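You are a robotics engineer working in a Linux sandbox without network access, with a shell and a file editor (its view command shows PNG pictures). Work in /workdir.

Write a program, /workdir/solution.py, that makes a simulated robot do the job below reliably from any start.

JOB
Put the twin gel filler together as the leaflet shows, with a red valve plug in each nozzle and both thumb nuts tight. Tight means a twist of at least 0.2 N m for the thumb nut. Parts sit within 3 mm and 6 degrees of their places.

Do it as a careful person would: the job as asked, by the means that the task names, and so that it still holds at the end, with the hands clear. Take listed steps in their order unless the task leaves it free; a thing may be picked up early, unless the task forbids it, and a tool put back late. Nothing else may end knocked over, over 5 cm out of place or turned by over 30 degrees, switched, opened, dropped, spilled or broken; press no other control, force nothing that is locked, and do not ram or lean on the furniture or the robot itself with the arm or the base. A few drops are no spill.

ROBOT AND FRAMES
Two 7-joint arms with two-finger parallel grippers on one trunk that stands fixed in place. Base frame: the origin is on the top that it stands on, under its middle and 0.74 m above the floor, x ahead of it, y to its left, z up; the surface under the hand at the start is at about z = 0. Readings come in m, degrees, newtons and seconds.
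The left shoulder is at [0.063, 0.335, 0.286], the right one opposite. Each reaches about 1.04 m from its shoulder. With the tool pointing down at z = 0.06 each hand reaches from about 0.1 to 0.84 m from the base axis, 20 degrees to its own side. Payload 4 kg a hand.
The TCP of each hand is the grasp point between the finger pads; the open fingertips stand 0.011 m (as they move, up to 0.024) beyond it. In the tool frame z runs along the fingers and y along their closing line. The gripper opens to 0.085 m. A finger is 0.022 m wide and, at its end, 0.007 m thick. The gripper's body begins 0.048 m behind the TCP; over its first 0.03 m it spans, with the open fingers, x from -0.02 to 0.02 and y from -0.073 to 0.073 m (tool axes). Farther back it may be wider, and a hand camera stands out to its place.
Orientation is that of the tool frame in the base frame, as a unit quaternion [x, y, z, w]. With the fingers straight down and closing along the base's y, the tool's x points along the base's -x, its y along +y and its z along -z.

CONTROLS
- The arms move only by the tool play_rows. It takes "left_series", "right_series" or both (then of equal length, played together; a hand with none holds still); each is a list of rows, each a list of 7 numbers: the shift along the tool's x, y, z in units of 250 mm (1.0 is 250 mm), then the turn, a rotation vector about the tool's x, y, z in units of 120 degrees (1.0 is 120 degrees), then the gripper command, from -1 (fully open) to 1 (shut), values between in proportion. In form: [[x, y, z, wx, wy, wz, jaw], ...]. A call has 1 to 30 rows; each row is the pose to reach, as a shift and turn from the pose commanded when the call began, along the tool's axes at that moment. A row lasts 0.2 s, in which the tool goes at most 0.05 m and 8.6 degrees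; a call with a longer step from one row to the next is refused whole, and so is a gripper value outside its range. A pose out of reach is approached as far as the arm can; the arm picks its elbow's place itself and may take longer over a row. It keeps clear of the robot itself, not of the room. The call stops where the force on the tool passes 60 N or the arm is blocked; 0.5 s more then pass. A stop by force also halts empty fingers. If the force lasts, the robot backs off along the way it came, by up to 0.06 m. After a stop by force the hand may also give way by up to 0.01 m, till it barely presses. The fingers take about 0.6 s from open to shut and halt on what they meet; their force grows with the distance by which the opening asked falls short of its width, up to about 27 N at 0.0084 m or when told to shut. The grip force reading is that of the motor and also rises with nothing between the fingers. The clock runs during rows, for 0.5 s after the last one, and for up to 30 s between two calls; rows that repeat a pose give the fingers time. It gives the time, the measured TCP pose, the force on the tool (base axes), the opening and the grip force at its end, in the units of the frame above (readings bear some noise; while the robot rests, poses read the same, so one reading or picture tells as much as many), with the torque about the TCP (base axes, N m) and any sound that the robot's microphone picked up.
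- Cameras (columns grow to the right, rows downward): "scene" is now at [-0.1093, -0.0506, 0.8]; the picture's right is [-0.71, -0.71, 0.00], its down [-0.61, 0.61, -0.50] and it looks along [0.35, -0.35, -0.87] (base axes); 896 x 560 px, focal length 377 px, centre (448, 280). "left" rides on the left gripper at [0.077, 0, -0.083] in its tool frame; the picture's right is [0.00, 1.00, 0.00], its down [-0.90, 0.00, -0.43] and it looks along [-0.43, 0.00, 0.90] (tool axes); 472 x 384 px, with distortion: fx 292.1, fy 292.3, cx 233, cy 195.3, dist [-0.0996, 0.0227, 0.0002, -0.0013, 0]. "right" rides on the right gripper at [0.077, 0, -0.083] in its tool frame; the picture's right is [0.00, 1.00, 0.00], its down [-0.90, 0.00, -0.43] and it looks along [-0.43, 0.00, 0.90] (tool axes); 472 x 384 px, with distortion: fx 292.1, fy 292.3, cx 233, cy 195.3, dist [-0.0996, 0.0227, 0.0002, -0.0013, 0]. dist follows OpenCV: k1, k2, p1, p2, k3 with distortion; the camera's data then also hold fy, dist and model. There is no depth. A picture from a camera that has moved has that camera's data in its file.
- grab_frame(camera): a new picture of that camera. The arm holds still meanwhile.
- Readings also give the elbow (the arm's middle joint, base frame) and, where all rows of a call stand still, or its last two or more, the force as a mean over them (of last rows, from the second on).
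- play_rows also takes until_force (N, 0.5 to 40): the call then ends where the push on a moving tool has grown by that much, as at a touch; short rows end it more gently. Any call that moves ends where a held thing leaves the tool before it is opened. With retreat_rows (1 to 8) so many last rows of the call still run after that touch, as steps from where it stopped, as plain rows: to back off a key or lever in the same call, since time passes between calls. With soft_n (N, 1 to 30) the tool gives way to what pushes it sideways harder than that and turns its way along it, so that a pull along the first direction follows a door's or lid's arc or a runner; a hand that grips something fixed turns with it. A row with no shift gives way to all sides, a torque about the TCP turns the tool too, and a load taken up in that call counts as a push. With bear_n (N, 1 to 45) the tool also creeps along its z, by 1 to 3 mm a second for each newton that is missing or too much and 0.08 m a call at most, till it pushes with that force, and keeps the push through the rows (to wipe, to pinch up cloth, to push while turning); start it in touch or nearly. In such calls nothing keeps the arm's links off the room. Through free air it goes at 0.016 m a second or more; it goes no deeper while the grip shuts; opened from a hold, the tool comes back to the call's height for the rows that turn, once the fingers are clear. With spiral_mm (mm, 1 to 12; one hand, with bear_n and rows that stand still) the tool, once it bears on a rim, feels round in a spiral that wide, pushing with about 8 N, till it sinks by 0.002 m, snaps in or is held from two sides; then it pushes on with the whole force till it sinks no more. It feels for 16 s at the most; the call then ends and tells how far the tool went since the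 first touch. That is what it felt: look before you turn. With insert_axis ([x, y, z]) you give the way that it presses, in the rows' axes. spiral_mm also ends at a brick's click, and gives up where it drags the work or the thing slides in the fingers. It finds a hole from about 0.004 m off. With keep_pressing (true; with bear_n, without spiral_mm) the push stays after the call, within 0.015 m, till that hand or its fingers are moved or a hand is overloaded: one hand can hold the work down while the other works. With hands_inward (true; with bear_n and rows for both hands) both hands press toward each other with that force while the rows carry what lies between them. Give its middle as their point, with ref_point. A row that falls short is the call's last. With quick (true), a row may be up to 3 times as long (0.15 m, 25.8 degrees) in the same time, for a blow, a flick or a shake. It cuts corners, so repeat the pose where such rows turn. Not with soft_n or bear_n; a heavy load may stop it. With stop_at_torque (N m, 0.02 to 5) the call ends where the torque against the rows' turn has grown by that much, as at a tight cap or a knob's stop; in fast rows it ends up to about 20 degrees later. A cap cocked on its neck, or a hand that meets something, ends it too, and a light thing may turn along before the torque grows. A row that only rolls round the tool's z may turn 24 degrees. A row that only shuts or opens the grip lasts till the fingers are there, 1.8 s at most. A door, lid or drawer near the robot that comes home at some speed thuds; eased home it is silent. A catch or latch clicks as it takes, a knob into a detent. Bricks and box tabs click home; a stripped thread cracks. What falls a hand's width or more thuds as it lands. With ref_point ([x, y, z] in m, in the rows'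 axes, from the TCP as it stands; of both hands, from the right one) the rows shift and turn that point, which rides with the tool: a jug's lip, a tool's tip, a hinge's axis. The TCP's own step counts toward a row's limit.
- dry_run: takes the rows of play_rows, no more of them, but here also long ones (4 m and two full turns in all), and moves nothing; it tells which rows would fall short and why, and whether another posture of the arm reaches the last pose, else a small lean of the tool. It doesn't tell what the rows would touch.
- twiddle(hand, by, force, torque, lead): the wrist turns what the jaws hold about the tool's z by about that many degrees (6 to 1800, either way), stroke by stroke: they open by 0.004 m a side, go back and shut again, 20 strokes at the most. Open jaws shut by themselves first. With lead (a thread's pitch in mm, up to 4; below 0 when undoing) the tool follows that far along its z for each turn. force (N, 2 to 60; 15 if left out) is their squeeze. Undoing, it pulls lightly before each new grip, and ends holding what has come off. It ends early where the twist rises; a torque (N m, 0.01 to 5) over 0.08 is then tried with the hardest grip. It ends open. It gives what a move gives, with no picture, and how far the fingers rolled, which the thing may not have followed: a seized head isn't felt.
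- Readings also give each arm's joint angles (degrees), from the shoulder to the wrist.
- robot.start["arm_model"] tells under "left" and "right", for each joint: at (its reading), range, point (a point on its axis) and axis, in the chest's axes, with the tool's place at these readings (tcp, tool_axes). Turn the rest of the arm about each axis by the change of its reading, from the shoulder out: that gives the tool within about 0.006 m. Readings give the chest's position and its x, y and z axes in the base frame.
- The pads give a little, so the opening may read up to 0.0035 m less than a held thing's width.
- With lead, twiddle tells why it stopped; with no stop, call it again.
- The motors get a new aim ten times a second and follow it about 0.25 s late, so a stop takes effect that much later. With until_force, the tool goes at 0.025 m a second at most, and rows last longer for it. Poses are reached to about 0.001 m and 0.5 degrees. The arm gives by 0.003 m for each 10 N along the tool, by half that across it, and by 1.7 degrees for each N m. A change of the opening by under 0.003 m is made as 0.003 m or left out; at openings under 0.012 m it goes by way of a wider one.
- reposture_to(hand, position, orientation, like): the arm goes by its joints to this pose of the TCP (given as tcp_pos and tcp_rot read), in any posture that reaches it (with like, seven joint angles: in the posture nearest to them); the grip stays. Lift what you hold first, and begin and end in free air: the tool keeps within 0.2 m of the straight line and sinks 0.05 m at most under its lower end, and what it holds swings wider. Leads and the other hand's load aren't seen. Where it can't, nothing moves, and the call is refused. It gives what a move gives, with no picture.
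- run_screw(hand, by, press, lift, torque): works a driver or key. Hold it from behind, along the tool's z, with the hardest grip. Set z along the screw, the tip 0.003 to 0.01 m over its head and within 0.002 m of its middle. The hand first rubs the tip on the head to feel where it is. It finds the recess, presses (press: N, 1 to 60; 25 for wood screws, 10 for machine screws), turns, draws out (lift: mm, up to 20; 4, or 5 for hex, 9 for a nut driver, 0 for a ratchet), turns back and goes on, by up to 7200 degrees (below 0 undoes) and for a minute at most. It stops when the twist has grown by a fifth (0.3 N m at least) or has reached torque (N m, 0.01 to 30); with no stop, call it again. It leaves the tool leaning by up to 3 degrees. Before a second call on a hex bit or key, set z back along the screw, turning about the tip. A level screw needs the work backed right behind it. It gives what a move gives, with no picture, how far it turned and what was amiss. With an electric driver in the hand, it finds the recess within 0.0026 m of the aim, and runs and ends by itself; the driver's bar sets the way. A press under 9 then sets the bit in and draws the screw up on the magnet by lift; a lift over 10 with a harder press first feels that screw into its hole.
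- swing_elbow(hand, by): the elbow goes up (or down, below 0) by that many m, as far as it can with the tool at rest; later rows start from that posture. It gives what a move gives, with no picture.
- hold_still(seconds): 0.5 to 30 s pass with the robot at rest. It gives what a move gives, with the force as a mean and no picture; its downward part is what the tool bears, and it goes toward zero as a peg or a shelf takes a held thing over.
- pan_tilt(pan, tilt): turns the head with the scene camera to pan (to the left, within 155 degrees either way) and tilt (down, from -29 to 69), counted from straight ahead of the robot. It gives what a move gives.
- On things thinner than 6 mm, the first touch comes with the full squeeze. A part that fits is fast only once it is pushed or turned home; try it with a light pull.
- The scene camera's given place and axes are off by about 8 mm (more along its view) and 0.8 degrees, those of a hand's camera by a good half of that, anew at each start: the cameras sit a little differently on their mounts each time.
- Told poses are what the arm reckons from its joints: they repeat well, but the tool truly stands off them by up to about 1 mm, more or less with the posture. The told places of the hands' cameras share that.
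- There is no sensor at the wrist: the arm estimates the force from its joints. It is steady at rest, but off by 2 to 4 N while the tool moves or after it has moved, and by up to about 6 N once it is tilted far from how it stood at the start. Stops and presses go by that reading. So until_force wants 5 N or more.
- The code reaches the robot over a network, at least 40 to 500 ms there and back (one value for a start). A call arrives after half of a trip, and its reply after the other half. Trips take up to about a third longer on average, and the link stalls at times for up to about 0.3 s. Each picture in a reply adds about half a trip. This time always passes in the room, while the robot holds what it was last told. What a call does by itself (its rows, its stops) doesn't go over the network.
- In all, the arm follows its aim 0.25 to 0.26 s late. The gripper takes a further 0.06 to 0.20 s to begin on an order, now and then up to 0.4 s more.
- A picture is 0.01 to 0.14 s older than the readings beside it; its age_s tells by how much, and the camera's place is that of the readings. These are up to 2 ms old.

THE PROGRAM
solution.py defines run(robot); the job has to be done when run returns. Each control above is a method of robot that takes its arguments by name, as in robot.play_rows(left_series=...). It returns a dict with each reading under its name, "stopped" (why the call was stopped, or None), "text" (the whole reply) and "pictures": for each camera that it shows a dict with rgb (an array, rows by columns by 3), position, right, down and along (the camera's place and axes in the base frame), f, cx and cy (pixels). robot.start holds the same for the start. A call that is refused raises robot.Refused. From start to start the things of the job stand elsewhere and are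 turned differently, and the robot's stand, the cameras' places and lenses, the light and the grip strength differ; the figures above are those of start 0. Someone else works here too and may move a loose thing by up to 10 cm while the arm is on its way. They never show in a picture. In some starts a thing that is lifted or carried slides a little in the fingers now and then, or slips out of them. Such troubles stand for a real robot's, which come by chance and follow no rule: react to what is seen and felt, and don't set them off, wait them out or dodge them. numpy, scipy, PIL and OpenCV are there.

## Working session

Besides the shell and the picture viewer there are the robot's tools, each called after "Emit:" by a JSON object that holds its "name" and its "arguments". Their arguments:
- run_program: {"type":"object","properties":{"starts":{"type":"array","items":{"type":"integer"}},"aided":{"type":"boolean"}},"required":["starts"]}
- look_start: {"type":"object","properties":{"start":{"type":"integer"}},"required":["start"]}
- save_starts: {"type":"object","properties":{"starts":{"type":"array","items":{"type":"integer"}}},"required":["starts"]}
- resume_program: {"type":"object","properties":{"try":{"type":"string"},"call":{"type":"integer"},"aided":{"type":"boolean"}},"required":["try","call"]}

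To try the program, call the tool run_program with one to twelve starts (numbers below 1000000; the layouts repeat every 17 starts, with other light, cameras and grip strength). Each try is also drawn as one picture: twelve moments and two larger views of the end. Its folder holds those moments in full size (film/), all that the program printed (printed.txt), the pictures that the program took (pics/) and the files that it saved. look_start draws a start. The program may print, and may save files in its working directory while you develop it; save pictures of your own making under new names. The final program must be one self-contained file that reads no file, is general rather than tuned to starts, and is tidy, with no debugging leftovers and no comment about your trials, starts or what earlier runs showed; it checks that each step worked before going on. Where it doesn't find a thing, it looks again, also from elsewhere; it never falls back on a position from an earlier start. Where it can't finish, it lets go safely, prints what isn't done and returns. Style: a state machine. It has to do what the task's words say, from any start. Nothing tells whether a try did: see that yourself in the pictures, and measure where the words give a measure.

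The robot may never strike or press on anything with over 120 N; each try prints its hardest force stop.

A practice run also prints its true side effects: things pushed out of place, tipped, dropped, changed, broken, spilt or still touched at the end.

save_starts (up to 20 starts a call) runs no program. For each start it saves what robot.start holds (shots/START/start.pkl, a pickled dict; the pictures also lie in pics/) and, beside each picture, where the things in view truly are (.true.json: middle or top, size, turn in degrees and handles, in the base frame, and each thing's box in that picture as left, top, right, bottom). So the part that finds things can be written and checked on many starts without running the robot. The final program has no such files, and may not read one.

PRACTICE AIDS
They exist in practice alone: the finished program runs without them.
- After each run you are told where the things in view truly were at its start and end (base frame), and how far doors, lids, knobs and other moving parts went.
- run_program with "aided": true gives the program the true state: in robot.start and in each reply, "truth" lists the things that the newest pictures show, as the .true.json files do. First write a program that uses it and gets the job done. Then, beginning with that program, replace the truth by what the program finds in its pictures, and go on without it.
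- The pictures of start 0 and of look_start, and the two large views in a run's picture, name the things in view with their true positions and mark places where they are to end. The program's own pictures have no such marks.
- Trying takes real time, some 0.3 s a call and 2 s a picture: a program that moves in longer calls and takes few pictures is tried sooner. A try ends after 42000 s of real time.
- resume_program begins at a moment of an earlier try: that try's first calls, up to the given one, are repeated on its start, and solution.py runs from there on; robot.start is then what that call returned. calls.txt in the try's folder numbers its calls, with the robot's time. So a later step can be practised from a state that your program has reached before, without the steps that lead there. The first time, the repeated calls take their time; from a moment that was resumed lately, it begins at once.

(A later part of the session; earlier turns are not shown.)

```bash
cd /workdir && cat src/10_geometry.py src/20_shapes.py
```

```text
import itertools
from dataclasses import dataclass
from functools import cached_property, partial

import cv2
import numpy as np
from numpy.linalg import inv, norm
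from scipy.spatial.transform import Rotation

# ---------------------------------------------------------------- geometry

UP = np.array([0.0, 0.0, 1.0])


def unit(v):
    v = np.asarray(v, float)
    return v / np.maximum(norm(v, axis=-1, keepdims=True), 1e-12)


def dot(a, b):
    return (a * b).sum(-1)


def wrap(angle):
    return (angle + 180) % 360 - 180


def angle_between(a, b):
    return np.degrees(np.arccos(np.clip(dot(unit(a), unit(b)), -1, 1)))


def pose(position=(0, 0, 0), axes=np.eye(3)):
    T = np.eye(4)
    T[:3, :3], T[:3, 3] = axes, position
    return T


def shift(x=0.0, y=0.0, z=0.0):
    return pose((x, y, z))


def turn(x=0.0, y=0.0, z=0.0):
    """The pose that turns by this rotation vector."""
    return pose(axes=cv2.Rodrigues(np.radians([float(x), float(y), float(z)]))[0])


def rotation_vector(T):
    return Rotation.from_matrix(T[..., :3, :3]).as_rotvec(degrees=True)


def apply(T, points):
    return np.asarray(points, float) @ T[:3, :3].T + T[:3, 3]


def spread_over(poses, points):
    """The points as they lie at each of the poses."""
    return np.asarray(points, float) @ poses[:, :3, :3].transpose(0, 2, 1) + poses[:, None, :3, 3]


def heading(v):
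    return np.degrees(np.arctan2(v[1], v[0]))


def tilt(T):
    return angle_between(T[:3, 2], UP)


def swing(a, b):
    """The rotation vector of the shortest turn from direction a to direction b."""
    return unit(np.cross(a, b)) * angle_between(a, b)


def downward(yaw, lean=0.0):
    """A tool pointing down; its camera looks toward yaw, the flatter the more it leans."""
    return turn(z=yaw) @ turn(y=180) @ turn(y=-lean)


def yaw_and_lean(T):
    """A tool's orientation as a yaw of the downward tool and a swing after it."""
    lean = swing(-UP, T[:3, 2])
    return heading((turn(*-lean) @ T)[:3, 1]) - 90, lean


def glide(start, goal, step=40.0, long_way=False):
    """Tool poses from start to goal, each within one row of the one before."""
    (yaw0, lean0), (yaw1, lean1) = yaw_and_lean(start), yaw_and_lean(goal)
    sweep = wrap(yaw1 - yaw0)
    if long_way:
        sweep -= np.copysign(360, sweep)
    way = goal[:3, 3] - start[:3, 3]
    count = int(max(norm(way) / step, (abs(sweep) + norm(lean1 - lean0)) / 8)) + 1
    return [shift(*(start[:3, 3] + way * t)) @ turn(*(lean0 + (lean1 - lean0) * t))
            @ downward(yaw0 + sweep * t) for t in np.arange(1, count + 1) / count]


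# ---------------------------------------------------------------- shapes

class Shape:
    """The edges that a thing shows and the solids that it fills, in its own frame."""

    def __init__(self):
        self.points, self.tangents = np.zeros((0, 3)), np.zeros((0, 3))
        self.flanks = []
        self.solids = np.zeros((0, 8))    # middle, half size, round?, opaque?
        self.painted = []                 # corner points of the solids in the thing's colour

    def _edge(self, points, tangents):
        self.points = np.vstack([self.points, points])
        self.tangents = np.vstack([self.tangents, np.broadcast_to(tangents, points.shape)])
        return self

    def _solid(self, middle, half, is_round, opaque):
        self.solids = np.vstack([self.solids, [*middle, *half, is_round, opaque]])
        low = (self.solids[:, :3] - self.solids[:, 3:6]).min(0)
        high = (self.solids[:, :3] + self.solids[:, 3:6]).max(0)
        self.middle, self.radius = (low + high) / 2, norm(high - low) / 2

    def line(self, a, b):
        a, b = np.array(a, float), np.array(b, float)
        count = int(np.clip(norm(b - a) / 3, 3, 40))
        return self._edge(a + np.outer((np.arange(count) + 0.5) / count, b - a), unit(b - a))

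    def ring(self, r, z, x=0, y=0):
        a = np.linspace(0, 2 * np.pi, int(np.clip(3 * r, 20, 44)), endpoint=False)
        return self._edge(np.column_stack([x + r * np.cos(a), y + r * np.sin(a), z + 0 * a]),
                          np.column_stack([-np.sin(a), np.cos(a), 0 * a]))

    def frame(self, hx, hy, z, x=0, y=0, corner=0):
        for side in (-1, 1):
            self.line((x - hx + corner, y + side * hy, z), (x + hx - corner, y + side * hy, z))
            self.line((x + side * hx, y - hy + corner, z), (x + side * hx, y + hy - corner, z))
        return self

    def rod(self, r, z0, z1, x=0, y=0, foot=None, opaque=True, painted=True):
        """A round solid along z; with foot, a cone that is that wide at z0."""
        r0 = r if foot is None else foot
        self.flanks.append((x, y, r0, z0, r, z1))
        mean = (r + r0) / 2
        self._solid((x, y, (z0 + z1) / 2), (mean, mean, (z1 - z0) / 2), True, opaque)
        if painted:
            a = np.linspace(0, 2 * np.pi, 16, endpoint=False)
            self.painted.append(np.vstack([np.column_stack([x + k * np.cos(a), y + k * np.sin(a), z + 0 * a])
                                           for k, z in ((r0, z0), (r, z1))]))
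        return self

    def block(self, hx, hy, z0, z1, x=0, y=0, opaque=True, painted=True):
        self._solid((x, y, (z0 + z1) / 2), (hx, hy, (z1 - z0) / 2), False, opaque)
        if painted:
            self.painted.append(np.array(list(itertools.product((x - hx, x + hx), (y - hy, y + hy), (z0, z1)))))
        return self

    @cached_property
    def core(self):
        """Points a little inside the coloured solids."""
        return np.vstack([corners.mean(0) + k * (corners - corners.mean(0)) for corners in self.painted for k in (0.92, 0.6)])

    @cached_property
    def stem(self):
        """Points along the axis of a round part where it is not coloured."""
        axis = np.outer(np.arange(2, self.hull[:, 2].max(), 4), UP)
        return axis[(axis[:, 2] < self.core[:, 2].min() - 4) | (axis[:, 2] > self.core[:, 2].max() + 4)]

    @cached_property
    def hull(self):
        """Points on the rims of the solids."""
        rims = Shape()
        for x, y, r0, z0, r1, z1 in self.flanks:
            rims.ring(r0, z0, x, y).ring(r1, z1, x, y)
        for x, y, z, hx, hy, hz, *_ in self.solids[self.solids[:, 6] == 0]:
            rims.frame(hx, hy, z - hz, x, y).frame(hx, hy, z + hz, x, y)
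        return rims.points[::len(rims.points) // 200 + 1]

    def outline(self, eye):
        """Points on the edges and on the flanks' outlines as seen from the eye, with their tangents."""
        points, tangents = [self.points], [self.tangents]
        for x, y, r0, z0, r1, z1 in self.flanks:
            away = np.hypot(eye[0] - x, eye[1] - y)
            r = r0 + (r1 - r0) * (eye[2] - z0) / (z1 - z0)
            if abs(r) >= away:
                continue
            count = int(np.clip((z1 - z0) * away / norm(eye - (x, y, z1)) / 2, 1, 16))
            for a in np.arctan2(eye[1] - y, eye[0] - x) + np.array([-1, 1]) * np.arccos(r / away):
                low = np.array([x + r0 * np.cos(a), y + r0 * np.sin(a), z0])
                high = np.array([x + r1 * np.cos(a), y + r1 * np.sin(a), z1])
                points.append(low + np.outer((np.arange(count) + 0.5) / count, high - low))
                tangents.append(np.tile(unit(high - low), (count, 1)))
        return np.vstack(points), np.vstack(tangents)

    def hides(self, points, eye, grow):
        """Which points lie behind one of the opaque solids, these grown by so much."""
        solids = self.solids[self.solids[:, 7] > 0]
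        half = solids[:, 3:6] + grow
        start = points[:, None] - solids[:, :3]
        ray = (eye - points)[:, None] + 1e-7
        t0, t1 = (-half - start) / ray, (half - start) / ray
        enter, leave = np.minimum(t0, t1).max(2), np.maximum(t0, t1).min(2)
        a, b = dot(ray[..., :2], ray[..., :2]), dot(start[..., :2], ray[..., :2])
        root = np.sqrt(np.maximum(b * b - a * (dot(start[..., :2], start[..., :2]) - half[:, 0] ** 2), 0))
        is_round = solids[:, 6] > 0
        enter = np.where(is_round, np.maximum(enter, (-b - root) / a), enter)
        leave = np.where(is_round, np.minimum(leave, (-b + root) / a), leave)
        return (np.maximum(enter, 0) < np.minimum(leave, 1)).any(1)

    def distance(self, points):
        """How far the points are from the nearest solid; below zero inside it."""
        offset = points[:, None] - self.solids[:, :3]
        gap = np.abs(offset) - self.solids[:, 3:6]
        is_round = self.solids[:, 6] > 0
        gap[:, is_round, 0] = norm(offset[:, is_round, :2], axis=2) - self.solids[is_round, 3]
        gap[:, is_round, 1] = -np.inf
        return (norm(np.maximum(gap, 0), axis=2) + np.minimum(gap.max(2), 0)).min(1)

    def balls(self):
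        """Balls (middle, radius) that roughly fill the solids."""
        out = []
        for *middle, hx, hy, hz, is_round, _ in self.solids:
            r = min(hx, hy, hz, 10)
            steps = [np.linspace(r - h, h - r, int(np.ceil((h - r) / 7)) + 1) for h in (hx, hy, hz)]
            for x, y, z in itertools.product(*steps):
                squeeze = min(1, (hx - r) / max(np.hypot(x, y), 1e-9)) if is_round else 1
                out.append([middle[0] + x * squeeze, middle[1] + y * squeeze, middle[2] + z, r])
        return np.array(out)


POST_X, BORE_X = 80, 32           # posts and barrels from the filler's middle
POST_TOP = 168
BOARD_HALF, BOARD_TOP = (360, 160), 8
BOARD_PLACES = {"base": (0, 45, 8), "nozzle plate": (-245, 35, 18), "clamp plate": (-245, -48, 18)}
SOCKETS = {"nozzle": ((310, 38), (310, 113)), "plug": ((205, -36), (150, -36))}
LEAFLET_HALF = (210, 148.5)
LEAFLET_FACE = shift(z=5.4) @ turn(x=60) @ shift(y=LEAFLET_HALF[1])    # from the middle of its foot


def base_shape():
    shape = Shape().block(100, 55, 0, 12).frame(99.2, 54.2, 12)
    for side in (-1, 1):
        x = side * POST_X
        shape.rod(8, 12, 72, x, painted=False).ring(8, 72, x)
        shape.rod(4, 72, POST_TOP, x, painted=False).ring(3.2, POST_TOP, x)
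        for hx, hy, cx, cy in ((30, 2, 0, side * 32), (2, 16, side * 65, 0)):
            shape.block(hx, hy, 12, 16, cx, cy, painted=False).frame(hx, hy, 16, cx, cy).frame(hx, hy, 12, cx, cy)
    return shape


def plate_shape(post_hole, bore_hole):
    shape = Shape().block(95, 25, 0, 8).frame(95, 25, 8).frame(95, 25, 0)
    for side in (-1, 1):
        shape.ring(post_hole, 8, side * POST_X).ring(bore_hole, 8, side * BORE_X)
    return shape


def pan_shape():
    shape = Shape().block(62, 29, 0, 2).frame(61.7, 28.7, 15.5, corner=6).frame(59.3, 26.4, 15.5, corner=6)
    for side in (-1, 1):
        shape.block(62, 1.25, 0, 15.5, y=side * 27.75, painted=False)
        shape.block(1.25, 29, 0, 15.5, x=side * 60.75, painted=False)
    shape.painted = Shape().block(61, 28.5, 0, 15.5).painted
    return shape


def bar_shape():
    shape = Shape().block(55, 11, 0, 14).frame(55, 11, 14).frame(55, 11, 0)
    return shape.ring(3.4, 14, -BORE_X).ring(3.4, 14, BORE_X)


def board_shape():
    shape = Shape().block(*BOARD_HALF, 0, BOARD_TOP).frame(*BOARD_HALF, BOARD_TOP).frame(*BOARD_HALF, 0)
    for kind, r, bore, top in (("nozzle", 13, 8.8, 36), ("plug", 7, 4.5, 22)):
        for x, y in SOCKETS[kind]:
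            shape.rod(r, BOARD_TOP, top, x, y, painted=False).ring(r, top, x, y).ring(bore, top, x, y)
    return shape


SHAPES = {
    "board": board_shape(),
    "leaflet": Shape().block(*LEAFLET_HALF, -3, 0).frame(*LEAFLET_HALF, 0)
                      .block(208, 110, -120, -1, y=-30, painted=False),
    "base": base_shape(),
    "pan": pan_shape(),
    "nozzle plate": plate_shape(5.5, 9.3),
    "nozzle": Shape().rod(8, 0, 16, foot=3, painted=False).rod(8, 16, 26, painted=False)
                     .rod(21, 26, 34).ring(21, 26).ring(21, 34)
                     .rod(16.5, 34, 40.5).ring(16.3, 40.7).ring(4.6, 40.6),
    "plug": Shape().rod(3.75, 0, 12).ring(3.7, 0.3).rod(8, 12, 19.3).ring(8, 12).ring(7.7, 19.6),
    "barrel": Shape().rod(20, 0, 56, opaque=False).ring(20, 0).ring(20, 56).ring(17.8, 56),
    "piston": Shape().rod(16.5, 0, 16).ring(16.4, 0.4).ring(16.4, 15.7)
                     .rod(4, 16, 83, painted=False).rod(2.6, 83, 95, painted=False).ring(2.6, 95),
    "clamp plate": plate_shape(6, 6),
    "nut": Shape().rod(12.7, 0, 12).ring(12.7, 0).ring(12.4, 12).ring(4.25, 12),
    "bar": bar_shape(),
}


@dataclass(eq=False)
class Body:
    """A thing and its pose in the base frame."""
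    kind: str
    T: np.ndarray
    shape: Shape = None
    resting: bool = False                 # on a level top, so that its height and tilt are known
    score: float = 0.0                    # how well it agreed with the views in which it was found

    def __post_init__(self):
        self.shape = self.shape or SHAPES[self.kind]

    @property
    def middle(self):
        return apply(self.T, self.shape.middle)

    def hides(self, points, eye, grow=-0.4):
        back = inv(self.T)
        return self.shape.hides(apply(back, points), apply(back, eye), grow)


def clearance(poses, balls, bodies):
    """For each pose of the balls, their least distance from the bodies."""
    poses = np.asarray(poses).reshape(-1, 4, 4)
    middles = spread_over(poses, balls[:, :3])
    radii = np.broadcast_to(balls[:, 3], middles.shape[:2])
    gaps = np.full(radii.shape, 60.0)
    for body in bodies:
        near = norm(middles - body.middle, axis=2) < body.shape.radius + radii + 30
        if near.any():
            found = body.shape.distance(apply(inv(body.T), middles[near])) - radii[near]
            gaps[near] = np.minimum(gaps[near], found)
    return gaps.min(1)


def fingertip(opening):
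    """How far the fingertips stand beyond the TCP."""
    return np.sqrt(57.1 ** 2 - (opening / 2 - 5) ** 2) - 32.9


def gripper_balls(opening):
    """Balls that fill the gripper, its camera and the wrist, in the tool frame."""
    tip, half = fingertip(opening), opening / 2
    knuckle = np.array([55 + 0.13 * opening, -63 - 0.29 * opening])
    finger = [(x, half + 3.75, tip - z, 3.75) for x in (-7.25, 0, 7.25) for z in (3.75, 12, 22, 32)]
    finger += [(x, half + y, tip, 0) for x in (-11, 11) for y in (0.5, 7)]
    finger += [(x, half + 6.5, tip - z, 6) for x in (-5, 5) for z in (13, 24, 35)]
    finger += [(x, half + y, tip - 51, 9) for x in (-7, 7) for y in (10, 22)]
    for t in (0.3, 0.65, 1):
        link = (1 - t) * np.array([half + 9, tip - 48]) + t * np.array([16, -85])
        finger += [(x, *link, 6) for x in (-13.5, 13.5)]
        finger.append((0, *((1 - t) * np.array([half + 24, tip - 48]) + t * knuckle), 10))
    body = [(0, y, -90, 16) for y in (-28, 0, 28)]
    body += [(28 * np.cos(a), 28 * np.sin(a), -111, 10) for a in np.arange(8) * np.pi / 4]
    body += [(0, 0, z, 39 if z > -200 else 47) for z in (-140, -175, -215, -260, -310)]
    body += [(-46, y, z, 8) for y in (-10, 0, 10) for z in (-91, -103, -114)]
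    body += [(x, 0, z, 11) for x, z in ((68, -101), (83, -93), (87, -106), (52, -118))]
    body += [(57, y, -158, 20) for y in (-30, 0, 30)]
    return np.array(finger + [(x, -y, z, r) for x, y, z, r in finger] + body)


def finger_shape(opening):
    """The fingers as blocks in the tool frame, for what they hide from the hand's camera."""
    tip, half, shape = fingertip(opening), opening / 2, Shape()
    for side in (-1, 1):
        shape.block(11, 3.75, tip - 38, tip, y=side * (half + 3.75))
        shape.block(11, 6.5, tip - 42, tip - 7, y=side * (half + 6.5))
        shape.block(18, 17, tip - 62, tip - 38, y=side * (half + 14))
        shape.block(20, 36, -90, tip - 55, y=side * 36)
    return shape
```

```bash
cd /workdir && cat src/30_vision.py src/40_finding.py
```

```text
# ---------------------------------------------------------------- pictures

class Camera:
    """What is learnt about a camera: how it truly sits on its mount, and how it shows the board's grey."""

    def __init__(self):
        self.mount = np.eye(4)
        self.grey = None


class View:
    """A picture with the camera that took it, and the fingers that stood in its way."""

    def __init__(self, picture, camera):
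        self.camera = camera
        self.image = cv2.GaussianBlur(picture["rgb"].astype(np.float32), (0, 0), 0.7)
        self.size = np.array(self.image.shape[1::-1])
        self.focus = np.array([picture["f"], picture.get("fy", picture["f"])])
        self.centre = np.array([picture["cx"], picture["cy"]])
        self.lens = np.array(picture.get("dist", np.zeros(5)), float)
        axes = np.column_stack([picture["right"], picture["down"], picture["along"]])
        self.told = pose(1000 * np.asarray(picture["position"]), Rotation.from_matrix(axes).as_matrix())
        self.fingers = None
        self.maps = {}                    # pictures made from this one

    @property
    def T(self):
        return self.told @ self.camera.mount

    @property
    def eye(self):
        return self.T[:3, 3]

    @property
    def hues(self):
        """Logarithms of red to green, green to blue and brightness, all zero on the camera's grey."""
        if "hues" not in self.maps:
            grey = self.camera.grey
            if grey is None:
                dull = np.ptp(self.image, axis=2) < 0.25 * self.image.max(2)
                grey = np.median(self.image[dull], axis=0)
            r, g, b = np.log((cv2.GaussianBlur(self.image, (0, 0), 0.8) + 6) / (grey + 6)).transpose(2, 0, 1)
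            self.maps["hues"] = np.dstack([r - g, g - b, (r + g + b) / 3]).astype(np.float32)
        return self.maps["hues"]

    def project(self, points):
        T = self.T
        local = (points - T[:3, 3]) @ T[:3, :3]
        xy = local[..., :2] / np.maximum(local[..., 2:], 1)
        xy /= np.maximum(norm(xy, axis=-1, keepdims=True) / 1.7, 1)
        x, y, r2 = xy[..., 0], xy[..., 1], dot(xy, xy)
        k1, k2, p1, p2, k3 = self.lens
        k = 1 + r2 * (k1 + r2 * (k2 + r2 * k3))
        bent = [x * k + 2 * p1 * x * y + p2 * (r2 + 2 * x * x), y * k + p1 * (r2 + 2 * y * y) + 2 * p2 * x * y]
        return np.stack(bent, -1) * self.focus + self.centre

    def on_plane(self, pixels, height):
        """Where the pixels' rays meet the level plane at that height."""
        K = np.array([[self.focus[0], 0, self.centre[0]], [0, self.focus[1], self.centre[1]], [0, 0, 1]])
        xy = cv2.undistortPoints(np.asarray(pixels, float).reshape(-1, 1, 2), K, self.lens)[:, 0]
        rays = np.column_stack([xy, np.ones(len(xy))]) @ self.T[:3, :3].T
        return self.eye + rays * ((height - self.eye[2]) / np.minimum(rays[:, 2], -1e-3))[:, None]

    def inside(self, pixels, border=4):
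        return ((pixels > border) & (pixels < self.size - 1 - border)).all(-1)

    def sees(self, points, bodies=()):
        """Which points are in the picture and hidden neither by the fingers nor by the bodies."""
        eye = self.eye
        seen = self.inside(self.project(points))
        if not seen.any():
            return seen
        middle = points[seen].mean(0)
        reach = norm(points[seen] - middle, axis=1).max()
        sight = eye - middle
        for body in [*bodies, *([self.fingers] if self.fingers else [])]:
            offset = body.middle - middle
            if norm(offset - sight * np.clip(offset @ sight / (sight @ sight), 0, 1)) < reach + body.shape.radius:
                seen[seen] = ~body.hides(points[seen], eye, 1.5 if body is self.fingers else -0.4)
        return seen


def sample(image, pixels):
    """The picture's values at any array of pixels."""
    flat = np.zeros((pixels[..., 0].size // 1000 + 1, 1000, 2), np.float32)
    flat.reshape(-1)[:pixels.size] = pixels.ravel()
    values = cv2.remap(image, flat, None, cv2.INTER_LINEAR, borderMode=cv2.BORDER_REPLICATE)
    return values.reshape(-1, *image.shape[2:])[:pixels[..., 0].size].reshape(pixels.shape[:-1] + image.shape[2:])


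def visible_edges(view, body, others):
    """The body's edge points in sight, their pixels and the edges' normals in the picture."""
    points, tangents = body.shape.outline(apply(inv(body.T), view.eye))
    points, tangents = apply(body.T, points), tangents @ body.T[:3, :3].T
    seen = view.sees(points, {body, *others})
    points, tangents = points[seen], tangents[seen]
    pixels = view.project(points)
    along = unit(view.project(points + 0.1 * tangents) - pixels)
    return points, pixels, np.column_stack([-along[:, 1], along[:, 0]])


def nearest_edges(image, pixels, normals, spread):
    """Along each normal, the offset of the likeliest edge within about spread pixels, and its weight."""
    step = max(0.5, spread / 4)
    offsets = np.arange(-12, 13) * step
    across = pixels[:, None] + offsets[:, None] * normals[:, None]
    aside = normals[:, None, ::-1] * (-1, 1)
    profile = sum(sample(image, across + k * aside) for k in (-1, 0, 1)).reshape(len(pixels), len(offsets), -1) / 3
    slope = norm(profile[:, 2:] - profile[:, :-2], axis=2) / (2 * min(step, 1.5))
    before, here, after = slope[:, :-2], slope[:, 1:-1], slope[:, 2:]
    offsets = offsets[2:-2]
    peaks = here * ((here >= before) & (here > after))
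    best = np.arange(len(pixels)), (np.sqrt(peaks) * np.exp(-0.5 * (offsets / spread) ** 2)).argmax(1)
    bend = np.minimum(before[best] - 2 * here[best] + after[best], -1e-6)
    offset = offsets[best[1]] + step * np.clip(0.5 * (before[best] - after[best]) / bend, -1, 1)
    return offset, peaks[best] ** 2 / (peaks[best] ** 2 + 25)


def edge_equations(view, body, others, spread, image):
    """Per edge point: the point, its pixel's motion across the edge per mm, its offset and its weight."""
    points, pixels, normals = visible_edges(view, body, others)
    if not len(points):
        return None
    motion = np.column_stack([dot(view.project(points + 0.1 * e) - pixels, normals) * 10 for e in np.eye(3)])
    return (points, motion, *nearest_edges(image(view), pixels, normals, spread))


def twist_columns(points, motion, frame):
    """The pixels' motion for a shift (mm) and a turn (degrees) of the points in that frame."""
    axes = frame[:3, :3]
    return np.hstack([motion @ axes, np.radians(np.cross(points - frame[:3, 3], motion) @ axes)])


def refine(slack, views, others=(), spreads=(3, 2, 1.5, 1.2), axes=np.eye(3), camera=None,
           image=lambda view: view.image):
    """Move bodies till their edges lie on those in the views.

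    slack maps each body to how far it may be off, as three shifts and three turns along the given axes.
    With a camera, its place on its mount is fitted too.
    """
    bodies = list(slack)
    prior = np.concatenate([slack[body] for body in bodies] + ([(8, 8, 8, 1, 1, 1)] if camera else []))
    stiffness = 1 / np.maximum(prior, 1e-4) ** 2
    moved = np.zeros(len(prior))
    for spread in spreads:
        frames = [pose(body.middle, axes) for body in bodies]
        rows = []
        for view, (k, body) in itertools.product(views, enumerate(bodies)):
            found = edge_equations(view, body, [*bodies, *others], spread, image)
            if found:
                points, motion, offset, weight = found
                columns = np.zeros((len(points), len(prior)))
                columns[:, 6 * k:6 * k + 6] = twist_columns(points, motion, frames[k])
                if camera:
                    columns[:, -6:] = -twist_columns(points, motion, view.T)
                rows.append((columns, offset, weight))
        if not rows:
            return
        columns, offset, weight = (np.concatenate(part) for part in zip(*rows))
        step = np.zeros(len(prior))
        for scale in np.array([1.5, 1, 0.7, 0.5, 0.4, 0.4]) * spread:
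            weighted = columns.T * (weight / (1 + ((offset - columns @ step) / scale) ** 2) / spread ** 2)
            step = np.linalg.solve(weighted @ columns + np.diag(stiffness), weighted @ offset - stiffness * moved)
        moved += step
        for body, frame, twist in zip(bodies, frames, step.reshape(-1, 6)):
            body.T = frame @ shift(*twist[:3]) @ turn(*twist[3:]) @ inv(frame) @ body.T
        if camera:
            camera.mount = camera.mount @ shift(*step[-6:-3]) @ turn(*step[-3:])


def edge_match(body, views, others=()):
    """The share of the body's visible edges that the views show, 0 to 1."""
    hits = []
    for view in views:
        _, pixels, normals = visible_edges(view, body, others)
        if len(pixels):
            offset, weight = nearest_edges(view.image, pixels, normals, 1.2)
            hits.append(weight * np.exp(-0.5 * (offset / 0.8) ** 2))
    return np.concatenate(hits).mean() if hits else 0.0


# ---------------------------------------------------------------- finding things

SILVER = [((0.022, 0.14), (-0.1, 0.1), (-0.3, 1)), ((-0.15, 0.15), (-0.15, 0.15), (0.35, 2))]
COLOURS = {       # ranges of a view's three hues
    "wood": [((0.12, 0.45), (0.22, 0.8), (-0.9, 0.5))],
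    "board": [((-0.25, 0.12), (-0.15, 0.16), (-0.6, 0.6))],
    "leaflet": [((0.02, 0.16), (-0.05, 0.16), (-0.35, 1))],
    "base": SILVER,
    "pan": [((0.4, 0.85), (-0.1, 0.17), (-0.8, 0.8)), ((0.12, 0.6), (-0.15, 0.09), (0.1, 1))],
    "nozzle plate": SILVER,
    "nozzle": SILVER,
    "plug": [((0.7, 1.6), (-0.1, 0.38), (-1.6, 0.6))],
    "barrel": [((-0.22, -0.035), (-0.16, 0.06), (-0.8, 0.1)), ((-0.05, 0.17), (0.05, 0.23), (-0.7, -0.08)),
               ((-0.1, -0.005), (0, 0.1), (-0.7, -0.15))],
    "piston": [((-0.1, 0.25), (-0.15, 0.17), (-3, -0.6))],
    "clamp plate": [((-3, -0.45), (-0.5, 0.3), (-2, 1))],
    "nut": [((-0.1, 0.55), (0.52, 2), (-2, 1)), ((-0.15, 0.12), (0.14, 0.6), (0.15, 1))],
    "bar": [((0.29, 0.55), (0.12, 0.36), (-1.4, -0.1))],
}
RESTS = {         # the tilts at which a part can lie on a level top
    "pan": (0, 180), "nozzle": (0, 180, 55, 90, 123), "plug": (0, 180, 90, 70), "barrel": (0, 90),
    "piston": (0, 100), "nut": (0, 90), "bar": (0, 90),
}
ROUND = {"nozzle", "plug", "barrel", "piston", "nut"}


def band(values, low, high, soft):
    return np.clip(np.minimum(values - low, high - values) / (2 * soft) + 0.5, 0, 1)


def colour(view, name):
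    """For each pixel, how well it has the colour of that thing, 0 to 1."""
    if name not in view.maps:
        view.maps[name] = np.maximum.reduce([
            np.minimum.reduce([band(view.hues[..., k], *limits[k], soft) for k, soft in enumerate((0.02, 0.02, 0.05))])
            for limits in COLOURS[name]]).astype(np.float32)
    return view.maps[name]


def silhouette(view, bodies):
    """A mask of the pixels that the bodies' coloured solids cover."""
    mask = np.zeros(view.image.shape[:2], np.uint8)
    for body in bodies:
        for corners in body.shape.painted:
            corners = apply(body.T, corners)
            if ((corners - view.eye) @ view.T[:3, 2]).max() > 20:
                cv2.fillConvexPoly(mask, cv2.convexHull(np.round(view.project(corners)).astype(np.int32)), 1)
    return mask


def gather(views, points, picture):
    """The sum of a picture's values at the points over the views, and in how many each lies in the open."""
    total = count = np.zeros(points.shape[:-1])
    for view in views:
        pixels = view.project(points)
        if "open" not in view.maps:
            fingers = cv2.dilate(silhouette(view, [view.fingers] if view.fingers else []), np.ones((7, 7)))
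            view.maps["open"] = 1 - fingers.astype(np.float32)
        seen = view.inside(pixels) * sample(view.maps["open"], pixels)
        total, count = total + seen * sample(picture(view), pixels), count + seen
    return total, count


def share(views, points, picture, doubt=0.3):
    """The mean of a picture's values over each row of points; the fewer are seen, the lower."""
    total, count = gather(views, points, picture)
    return total.sum(-1) / (count.sum(-1) + doubt * points.shape[-2])


def board_pattern(yaw, cell):
    """Weights for wood, grey and teal in a picture of the board from above."""
    steps = np.arange(-440, 441, cell)
    x, y, _ = apply(turn(z=-yaw), np.dstack([*np.meshgrid(steps, steps), np.zeros((len(steps),) * 2)])).transpose(2, 0, 1)
    outside = np.maximum(np.abs(x) - BOARD_HALF[0], np.abs(y) - BOARD_HALF[1])
    rim, around = band(outside, -40, 0, cell / 2), band(outside, 0, 30, cell / 2)
    cx, cy, _ = BOARD_PLACES["clamp plate"]
    plate = band(x, cx - 105, cx + 105, cell / 2) * band(y, cy - 35, cy + 35, cell / 2)
    return [(w / total.sum() / 3).astype(np.float32)
            for w, total in ((around - rim * around.sum() / rim.sum(), around), (rim, rim), (plate, plate))]


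def find_board(views, cell=8.0):
    """The board's rough pose in views that cover it, or None."""
    steps = np.arange(-1300, 1301, cell)
    ground = np.dstack([*np.meshgrid(steps, steps), np.full((len(steps),) * 2, BOARD_TOP)])
    layers = [share(views, ground[:, :, None], partial(colour, name=name), 1e-3).astype(np.float32)
              for name in ("wood", "board", "clamp plate")]

    def best_at(yaw):
        score = sum(cv2.filter2D(layer, -1, weights) for layer, weights in zip(layers, board_pattern(yaw, cell)))
        row, column = np.unravel_index(score.argmax(), score.shape)
        return score.max(), steps[column], steps[row], yaw

    yaw = max(map(best_at, range(0, 360, 6)))[3]
    score, x, y, yaw = max(map(best_at, range(yaw - 4, yaw + 5)))
    return shift(x, y) @ turn(z=yaw) if score > 0.4 else None


def calibrate(views, board):
    """Fit the board, what stands in its marked places, and the camera's mount and colours to the views."""
    camera = views[0].camera
    closer = find_board(views)
    board.T = board.T if closer is None else closer
    level = (20, 20, 0, 0, 0, 2)
    group = Body("board", board.T, Shape().block(*BOARD_HALF, 0, BOARD_TOP).frame(*BOARD_HALF, BOARD_TOP))
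    refine({group: level}, views, spreads=(16, 12, 8, 6, 4, 3), camera=camera, image=lambda view: 300 * view.hues[..., :2])
    board.T = group.T
    ground = apply(board.T, [(x, y, BOARD_TOP) for x in range(-340, 341, 20) for y in range(-140, 141, 20)])
    camera.grey = np.median(np.vstack([sample(view.image, view.project(ground[view.sees(ground)])[None])[0]
                                       for view in views if view.sees(ground).any()]), axis=0)
    for view in views:
        view.maps.clear()
    placed = [Body(kind, board.T @ shift(*place)) for kind, place in BOARD_PLACES.items()]
    refine({body: level for body in (board, *placed)}, views, spreads=(5, 4, 3, 2, 2, 1.5, 1.2, 1.2), camera=camera)
    return placed


def find_leaflet(views, board):
    """The leaflet that stands behind the board, or None."""
    half = LEAFLET_HALF[0]
    rim = [(x, 6 - LEAFLET_HALF[1], 0) for x in np.linspace(5 - half, half - 5, 15)]
    rim += [(side * (half - 5), y, 0) for side in (-1, 1) for y in range(-130, 0, 25)]
    beside = [(x, -12, 0) for x in np.linspace(-half, half, 15)]
    beside += apply(LEAFLET_FACE, [(side * (half + 14), y, 0) for side in (-1, 1) for y in range(-140, -40, 20)]).tolist()
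    feet = board.T @ np.array([shift(x, y) @ turn(z=yaw) for x in range(-200, 201, 12)
                               for y in range(170, 400, 9) for yaw in range(-30, 31, 3)])
    score = sum(share(views, spread_over(feet, points), partial(colour, name=name))
                for points, name in ((apply(LEAFLET_FACE, rim), "leaflet"), (beside, "wood")))
    leaflet = Body("leaflet", feet[score.argmax()] @ LEAFLET_FACE)
    refine({leaflet: (15, 15, 0, 0, 0, 3)}, views, spreads=(8, 6, 4, 3, 2, 1.5))
    return leaflet if edge_match(leaflet, views) > 0.5 else None


def busy(view):
    """For each pixel, whether there are edges about it, 0 to 1."""
    if "busy" not in view.maps:
        slope = norm(np.dstack([cv2.Sobel(view.image, -1, *way) for way in ((1, 0), (0, 1))]), axis=2) / 8
        view.maps["busy"] = cv2.GaussianBlur(slope ** 2 / (slope ** 2 + 25), (0, 0), 2.5)
    return view.maps["busy"]


def sightings(kind, views, known):
    """Points in space at which the views agree on a patch of the part's colour."""
    shape = SHAPES[kind]
    size = np.sort(np.ptp(shape.core, axis=0))
    heights = np.arange(3.0, 200, 3)
    alike = [body for body in known if body.kind == "leaflet" or COLOURS.get(body.kind) is COLOURS[kind]]
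    patches = {view: cv2.morphologyEx(cv2.GaussianBlur(colour(view, kind), (0, 0), 1.5), cv2.MORPH_CLOSE, np.ones((5, 5)))
               * (1 - cv2.dilate(silhouette(view, [*alike, view.fingers]), np.ones((5, 5)))) for view in views}
    ball = np.vstack([np.eye(3), -np.eye(3)]) * size[0] / 3
    found = []
    for view, patch in patches.items():
        mask = cv2.morphologyEx((patch > 0.5).astype(np.uint8), cv2.MORPH_OPEN, np.ones((5, 5)))
        _, _, stats, middles = cv2.connectedComponentsWithStats(mask)
        for area, middle in zip(stats[1:, 4], middles[1:]):
            ray = view.on_plane(np.tile(middle, (len(heights), 1)), heights)
            expected = size[1] * size[2] * (view.focus[0] / norm(ray - view.eye, axis=1)) ** 2
            score = share(views, ray[:, None] + ball, patches.get) - np.abs(heights - shape.core[:, 2].mean() - 4) / 900
            score[(area < 0.2 * expected) | (area > 3 * expected) | (ray[:, 2] > view.eye[2] - 60)] = 0
            found.append((score.max(), ray[score.argmax()]))
    points = []
    for score, point in sorted(found, key=lambda item: -item[0]):
        if score > 0.35 and all(norm(point - other) > 0.5 * size[1] for other in points):
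            points.append(point)
    return points


def looks_right(body, views, known):
    """How well the body's edges and colour agree with the views, 0 to 1."""
    core = apply(body.T, body.shape.core)
    inside, around = [], []
    for view in views:
        seen = view.sees(core, set(known) - {body})
        inside += list(sample(colour(view, body.kind), view.project(core[seen])))
        if seen.mean() > 0.5:
            mask = silhouette(view, [body])
            rim = cv2.dilate(mask, np.ones((15, 15))) > cv2.dilate(mask, np.ones((7, 7)))
            around.append(colour(view, body.kind)[rim].mean())
    coloured = np.sum(inside) / (len(inside) + 0.2 * len(core)) - max(min(around, default=0.5) - 0.2, 0)
    return edge_match(body, views, known) * (0.3 + 0.7 * coloured)


def tops_under(point, known):
    """The level tops about the point and not above it, as (base frame to its body's, solid, height)."""
    tops = []
    for body in known:
        back = inv(body.T)
        for solid in body.shape.solids if tilt(body.T) < 3 else ():
            height = body.T[2, 3] + solid[2] + solid[5]
            if height < point[2] + 6 and (np.abs(apply(back, point) - solid[:3]) - solid[3:6])[:2].max() < 110:
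                tops.append((back, solid, height))
    return tops


def settled(poses, shape, tops):
    """The poses, each raised or lowered till the shape lies on the tops."""
    points = spread_over(poses, shape.hull)
    level = np.zeros(points.shape[:2])
    for back, solid, height in tops:
        offset = np.abs(apply(back, points) - solid[:3])[..., :2] / solid[3:5]
        level[(norm(offset, axis=2) if solid[6] else offset.max(2)) < 1 - (level >= height)] = height
    poses = poses.copy()
    poses[:, 2, 3] += (level - points[..., 2]).max(1)
    return poses


def fit_part(kind, point, views, known):
    """The part seen about the point, in the pose that agrees best with the views."""
    shape, tops = SHAPES[kind], tops_under(point, known)
    middle = shape.core.mean(0)
    views = [view for view in views if view.inside(view.project(point), -20)]
    patches = {view: cv2.GaussianBlur(colour(view, kind), (0, 0), 2) for view in views}
    chance = np.random.default_rng(0)

    def likeliest(poses):
        poses = settled(poses, shape, tops)
        score = share(views, spread_over(poses, shape.core), patches.get)
        if kind in ROUND and len(shape.stem):
            score += 0.5 * (share(views, spread_over(poses, shape.stem), busy) - 0.5)
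        return score.max(), poses[score.argmax()]

    def search(lying, wobble):
        score, T = likeliest(np.array([shift(*point) @ turn(z=yaw) @ turn(x=lying) @ shift(*-middle)
                                       for yaw in range(0, 360, 8)]))
        for scale in (1, 0.6, 0.35, 0.2):
            steps = chance.normal(size=(80, 6)) * (8, 8, 0, wobble, wobble, 8) * scale * (np.arange(80) > 0)[:, None]
            about = shift(*apply(T, middle))
            score, T = likeliest(about @ np.array([shift(*step[:3]) @ turn(*step[3:]) for step in steps]) @ inv(about) @ T)
        return score, Body(kind, T, resting=not wobble)

    def fitted(body):
        for spreads in ((4, 3, 2), (2, 1.5, 1.2)):
            body.T = settled(body.T[None], shape, tops)[0]
            refine({body: (6, 6, 0, 0, 0, 8) if body.resting else (6, 6, 1, 12, 12, 12)}, views, known, spreads)
        afloat = abs(settled(body.T[None], shape, tops)[0, 2, 3] - body.T[2, 3])
        body.score = looks_right(body, views, known) + 0.04 * body.resting - 0.02 * max(afloat - 1.5, 0)
        return body

    def best(bodies):
        return max(bodies, key=lambda body: body.score)

    upright = fitted(search(0, 0)[1])
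    part = best([upright, fitted(Body(kind, upright.T)), fitted(search(15, 8)[1])])
    if part.score < 0.72:
        guesses = [search(lying, 0) for lying in RESTS.get(kind, ())[1:]] + [search(70, 10)] * (kind in ROUND)
        for _, body in sorted(guesses, key=lambda guess: -guess[0])[:3]:
            part = best([part, fitted(body), fitted(Body(kind, body.T))])
    return part


def find_parts(kind, count, views, known):
    """Up to that many parts of a kind, other than the known things."""
    parts = []
    for point in sightings(kind, views, known)[:count + 5]:
        if all(norm(point - part.middle) > 20 for part in parts if part.score > 0.5):
            parts.append(fit_part(kind, point, views, known))
    found = []
    for part in sorted(parts, key=lambda part: -part.score):
        if part.score > 0.3 and len(found) < count and clearance(part.T, part.shape.balls(), [*known, *found])[0] > -5:
            found.append(part)
    return found
```

```bash
cd /workdir && cat src/50_arm.py src/60_planner.py src/65_grasps.py
```

```text
# ---------------------------------------------------------------- the arm

TOLD_MOUNT = shift(77, 0, -83.5) @ turn(y=-25.5) @ turn(z=90)    # the hand's camera in the tool frame
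FULLY_OPEN = 85.3


class Arm:
    """One arm: where its tool is, what it can reach, and its calls to the robot."""

    def __init__(self, robot, side):
        self.robot, self.side = robot, side
        self.camera = Camera()
        model = robot.start["arm_model"][side]
        joints = 1000 * np.array([*model["point"], model["tcp"]])
        self.shoulder = joints[1] + 1000 * np.array(robot.start["chest position"])
        self.upper_arm, self.forearm, self.hand = (norm(joints[k + 2] - joints[k]) for k in (1, 3, 5))
        self.bias = np.zeros(3)           # from the noisy TCP reading to the camera's steadier one
        self.asked = FULLY_OPEN
        self._read(robot.start)
        self.T = self.reading

    def _read(self, reply):
        axes = Rotation.from_quat(reply[f"{self.side}_tcp_rot"]).as_matrix()
        self.reading = pose(1000 * np.array(reply[f"{self.side}_tcp_pos"]) + self.bias, axes)
        self.opening = 1000 * reply[f"{self.side}_gripper_width"]
        self.joints = np.array(reply[f"{self.side}_joint angles"])
        self.force = np.array(reply[f"{self.side}_contact_force"])
        self.torque = np.array(reply[f"{self.side}_torque"])
        self.reply = reply

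    def call(self, control, **arguments):
        """Run a control that moves the arm by itself; true if nothing stopped it."""
        self._read(getattr(self.robot, control)(hand=self.side, **arguments))
        self.T = self.reading
        return not self.reply["stopped"]

    def look(self):
        view = View(self.robot.grab_frame(camera=self.side)["pictures"][self.side], self.camera)
        self.T = view.told @ inv(TOLD_MOUNT)
        view.fingers = Body("fingers", self.T, finger_shape(self.opening))
        drift = 0.25 * (self.T[:3, 3] - self.reading[:3, 3])
        self.bias = self.bias + drift
        self.reading = shift(*drift) @ self.reading
        return view

    def rows(self, poses):
        steps = inv(self.T) @ np.array(poses)
        jaw = np.clip(1 - 2 * self.asked / FULLY_OPEN, -1, 1)
        return np.column_stack([steps[:, :3, 3] / 250, rotation_vector(steps) / 120, np.full(len(steps), jaw)])

    def play(self, poses, **options):
        """Go through the poses; true if the tool came to the last one."""
        while poses:
            rows = self.rows(poses[:30])
            too_far = np.flatnonzero(norm(rows[:, 3:6], axis=1) > 160 / 120)
            count = too_far[0] if len(too_far) else len(rows)
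            self._read(self.robot.play_rows(**{f"{self.side}_series": rows[:count].tolist()}, **options))
            self.T, poses = poses[count - 1], poses[count:]
            miss = inv(self.T) @ self.reading
            if self.reply["stopped"] or norm(miss[:3, 3]) > 4 or norm(rotation_vector(miss)) > 2.5:
                self.T = self.reading
                return False
        return True

    def move(self, goal, speed=200, **options):
        """Go straight to the pose, at no more than that many mm a second."""
        return self.play(glide(self.T, goal, speed / 5), **options)

    def grip(self, opening):
        self.asked = opening
        self.play([self.T])

    def posture(self, poses):
        """With the elbow up: the bends of elbow and wrist, the wrist's roll, and the twist of the forearm and tool together."""
        poses = np.asarray(poses).reshape(-1, 4, 4)
        x, y, z, position = (poses[:, :3, k] for k in range(4))
        reach = position - self.hand * z - self.shoulder
        span, out = norm(reach, axis=1, keepdims=True), unit(reach)
        along = (self.upper_arm ** 2 - self.forearm ** 2 + span ** 2) / (2 * span)
        upper = out * along + unit(UP - out * out[:, 2:]) * np.sqrt(np.maximum(self.upper_arm ** 2 - along ** 2, 0))
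        fore, hinge = unit(reach - upper), unit(np.cross(UP, out))
        roll = np.degrees(np.arctan2(dot(fore, y), dot(fore, x)))
        straightened = y - (fore + z) * (dot(y, fore) / (1 + dot(z, fore)))[:, None]
        twist = np.degrees(np.arctan2(dot(straightened, np.cross(fore, hinge)), -dot(straightened, hinge)))
        elbow = np.where(span[:, 0] < self.upper_arm + self.forearm, angle_between(upper, fore), 0)
        return elbow, angle_between(fore, z), roll, twist

    def ease(self, poses):
        """By how many degrees the poses keep the joints from their limits; below zero out of reach."""
        elbow, wrist, roll, twist = self.posture(poses)
        plain = (wrist > 20) & (np.abs(wrap(twist - roll)) < 80)
        turning = np.where(plain, 172 - np.abs(roll), 110 - np.abs(twist))
        return np.minimum.reduce([(elbow - 10) / 2, 2 * (144 - elbow), 116 - wrist, turning / 4])


# ---------------------------------------------------------------- planning

TABLE = Body("table", np.eye(4), Shape().block(2000, 2000, -100, 0))


class Planner:
    """Finds poses and ways for one arm among the things that are known to stand about."""

    def __init__(self, arm):
        self.arm = arm
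        self.things = [TABLE]
        self.load = None                  # the held thing's shape and its pose in the tool frame

    def room(self, poses, opening=None, ignore=()):
        """The least clearance at each pose; of the empty gripper if an opening is given."""
        balls = gripper_balls(self.arm.opening if opening is None else opening)
        if self.load and opening is None:
            shape, T = self.load
            carried = shape.balls()
            balls = np.vstack([balls, np.column_stack([apply(T, carried[:, :3]), carried[:, 3]])])
        return clearance(poses, balls, [thing for thing in self.things if thing not in ignore])

    def _corners(self, start, goal):
        """Lists of corner poses that may lead to the goal, the plainest first."""
        def at_height(T, z):
            return shift(z=max(z - T[2, 3], 0)) @ T

        heights = np.arange(min(start[2, 3], goal[2, 3]) + 30, 420, 30)
        yield [goal]
        for z in heights:
            yield [at_height(start, z), at_height(goal, z), goal]
        azimuths = [heading(T[:3, 3] - self.arm.shoulder) for T in (start, goal)]
        middle = azimuths[0] + wrap(azimuths[1] - azimuths[0]) / 2
        for z, reach, aside in itertools.product((260, 340), (400, 300, 500), (0, 25, -25)):
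            hub = (shift(*self.arm.shoulder[:2], z) @ turn(z=middle + aside) @ shift(reach)) @ downward(180)
            for lift, drop in itertools.product((0, z - 100, z), repeat=2):
                yield [at_height(start, lift), hub, at_height(goal, drop), goal]

    def route(self, goal):
        """Poses that lead to the goal clear of everything and within the joints' limits, or None."""
        start = self.arm.T
        margin = min(22, self.room([start, goal]).min() - 0.5)
        least_ease = min(1, self.arm.ease([start, goal]).min() - 0.2)
        for corners in self._corners(start, goal):
            for long_way in (False, True) if len(corners) < 4 else (False,):
                poses, fine = [], []
                for k, (a, b) in enumerate(zip([start, *corners], corners)):
                    if not np.allclose(a, b) or b is goal:
                        round_about = long_way and k == len(corners) // 2
                        poses += glide(a, b, 40, round_about) + [b] * (b is not goal)
                        fine += glide(a, b, 15, round_about)
                if self.arm.ease(fine).min() >= least_ease and self.room(fine).min() >= margin:
                    return poses
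        return None

    def travel(self, goal):
        """Go to the pose by a free way; true if the tool came there."""
        poses = self.route(goal)
        return poses is not None and self.arm.play(poses)

    def viewpoints(self, target, distance, yaw, lean=0):
        """Free poses from which the hand's camera sees the target, those that look toward yaw first."""
        choices = sorted(itertools.product(range(-165, 181, 15), (-15, 0, 15, 30, 45), (1, 1.25, 1.6)),
                         key=lambda c: abs(c[0]) + 2 * abs(c[1] - lean) + 150 * c[2])
        for aside, leaning, stretch in choices:
            axes = downward(yaw + aside, leaning)
            T = shift(*(target - apply(axes @ TOLD_MOUNT, (0, 0, stretch * distance)))) @ axes
            if self.arm.ease(T)[0] > 3 and self.room(T)[0] > 22:
                eye = (T @ TOLD_MOUNT)[:3, 3]
                blind = np.array([target + unit(eye - target) * 45])
                if not any(thing.hides(blind, eye)[0] for thing in self.things):
                    yield T

    def look_at(self, target, distance, yaw, lean=0):
        """A view of the target, or None if no way leads to one."""
        for T in itertools.islice(self.viewpoints(target, distance, yaw, lean), 4):
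            if self.travel(T):
                return self.arm.look()
        return None


# ---------------------------------------------------------------- grasps

@dataclass
class Hold:
    """A place where the pads can take a part: its width, its point in the part, and how far the tips pass that."""
    width: float
    point: tuple
    depth: float

    def tool(self, yaw, lean, aside=0):
        """The tool's pose in the part's frame."""
        return shift(*self.point) @ downward(yaw, lean) @ shift(aside, 0, self.depth - fingertip(self.width))


HOLDS = {
    "pan": [Hold(2.5, (0, y, 12), 6) for y in (-27.75, 27.75)],
    "nozzle plate": [Hold(50, (0, 0, 4), 4)],
    "nozzle": [Hold(42, (0, 0, 32), 3.5)],
    "plug": [Hold(16, (0, 0, 17), 3.5)],
    "barrel": [Hold(40, (0, 0, 44), 10)],
    "piston": [Hold(8, (0, 0, 62), 10)],
    "clamp plate": [Hold(50, (0, 0, 4), 3)],
    "nut": [Hold(25, (0, 0, 8), 4)],
    "bar": [Hold(22, (0, 0, 8), 5)],
}
```

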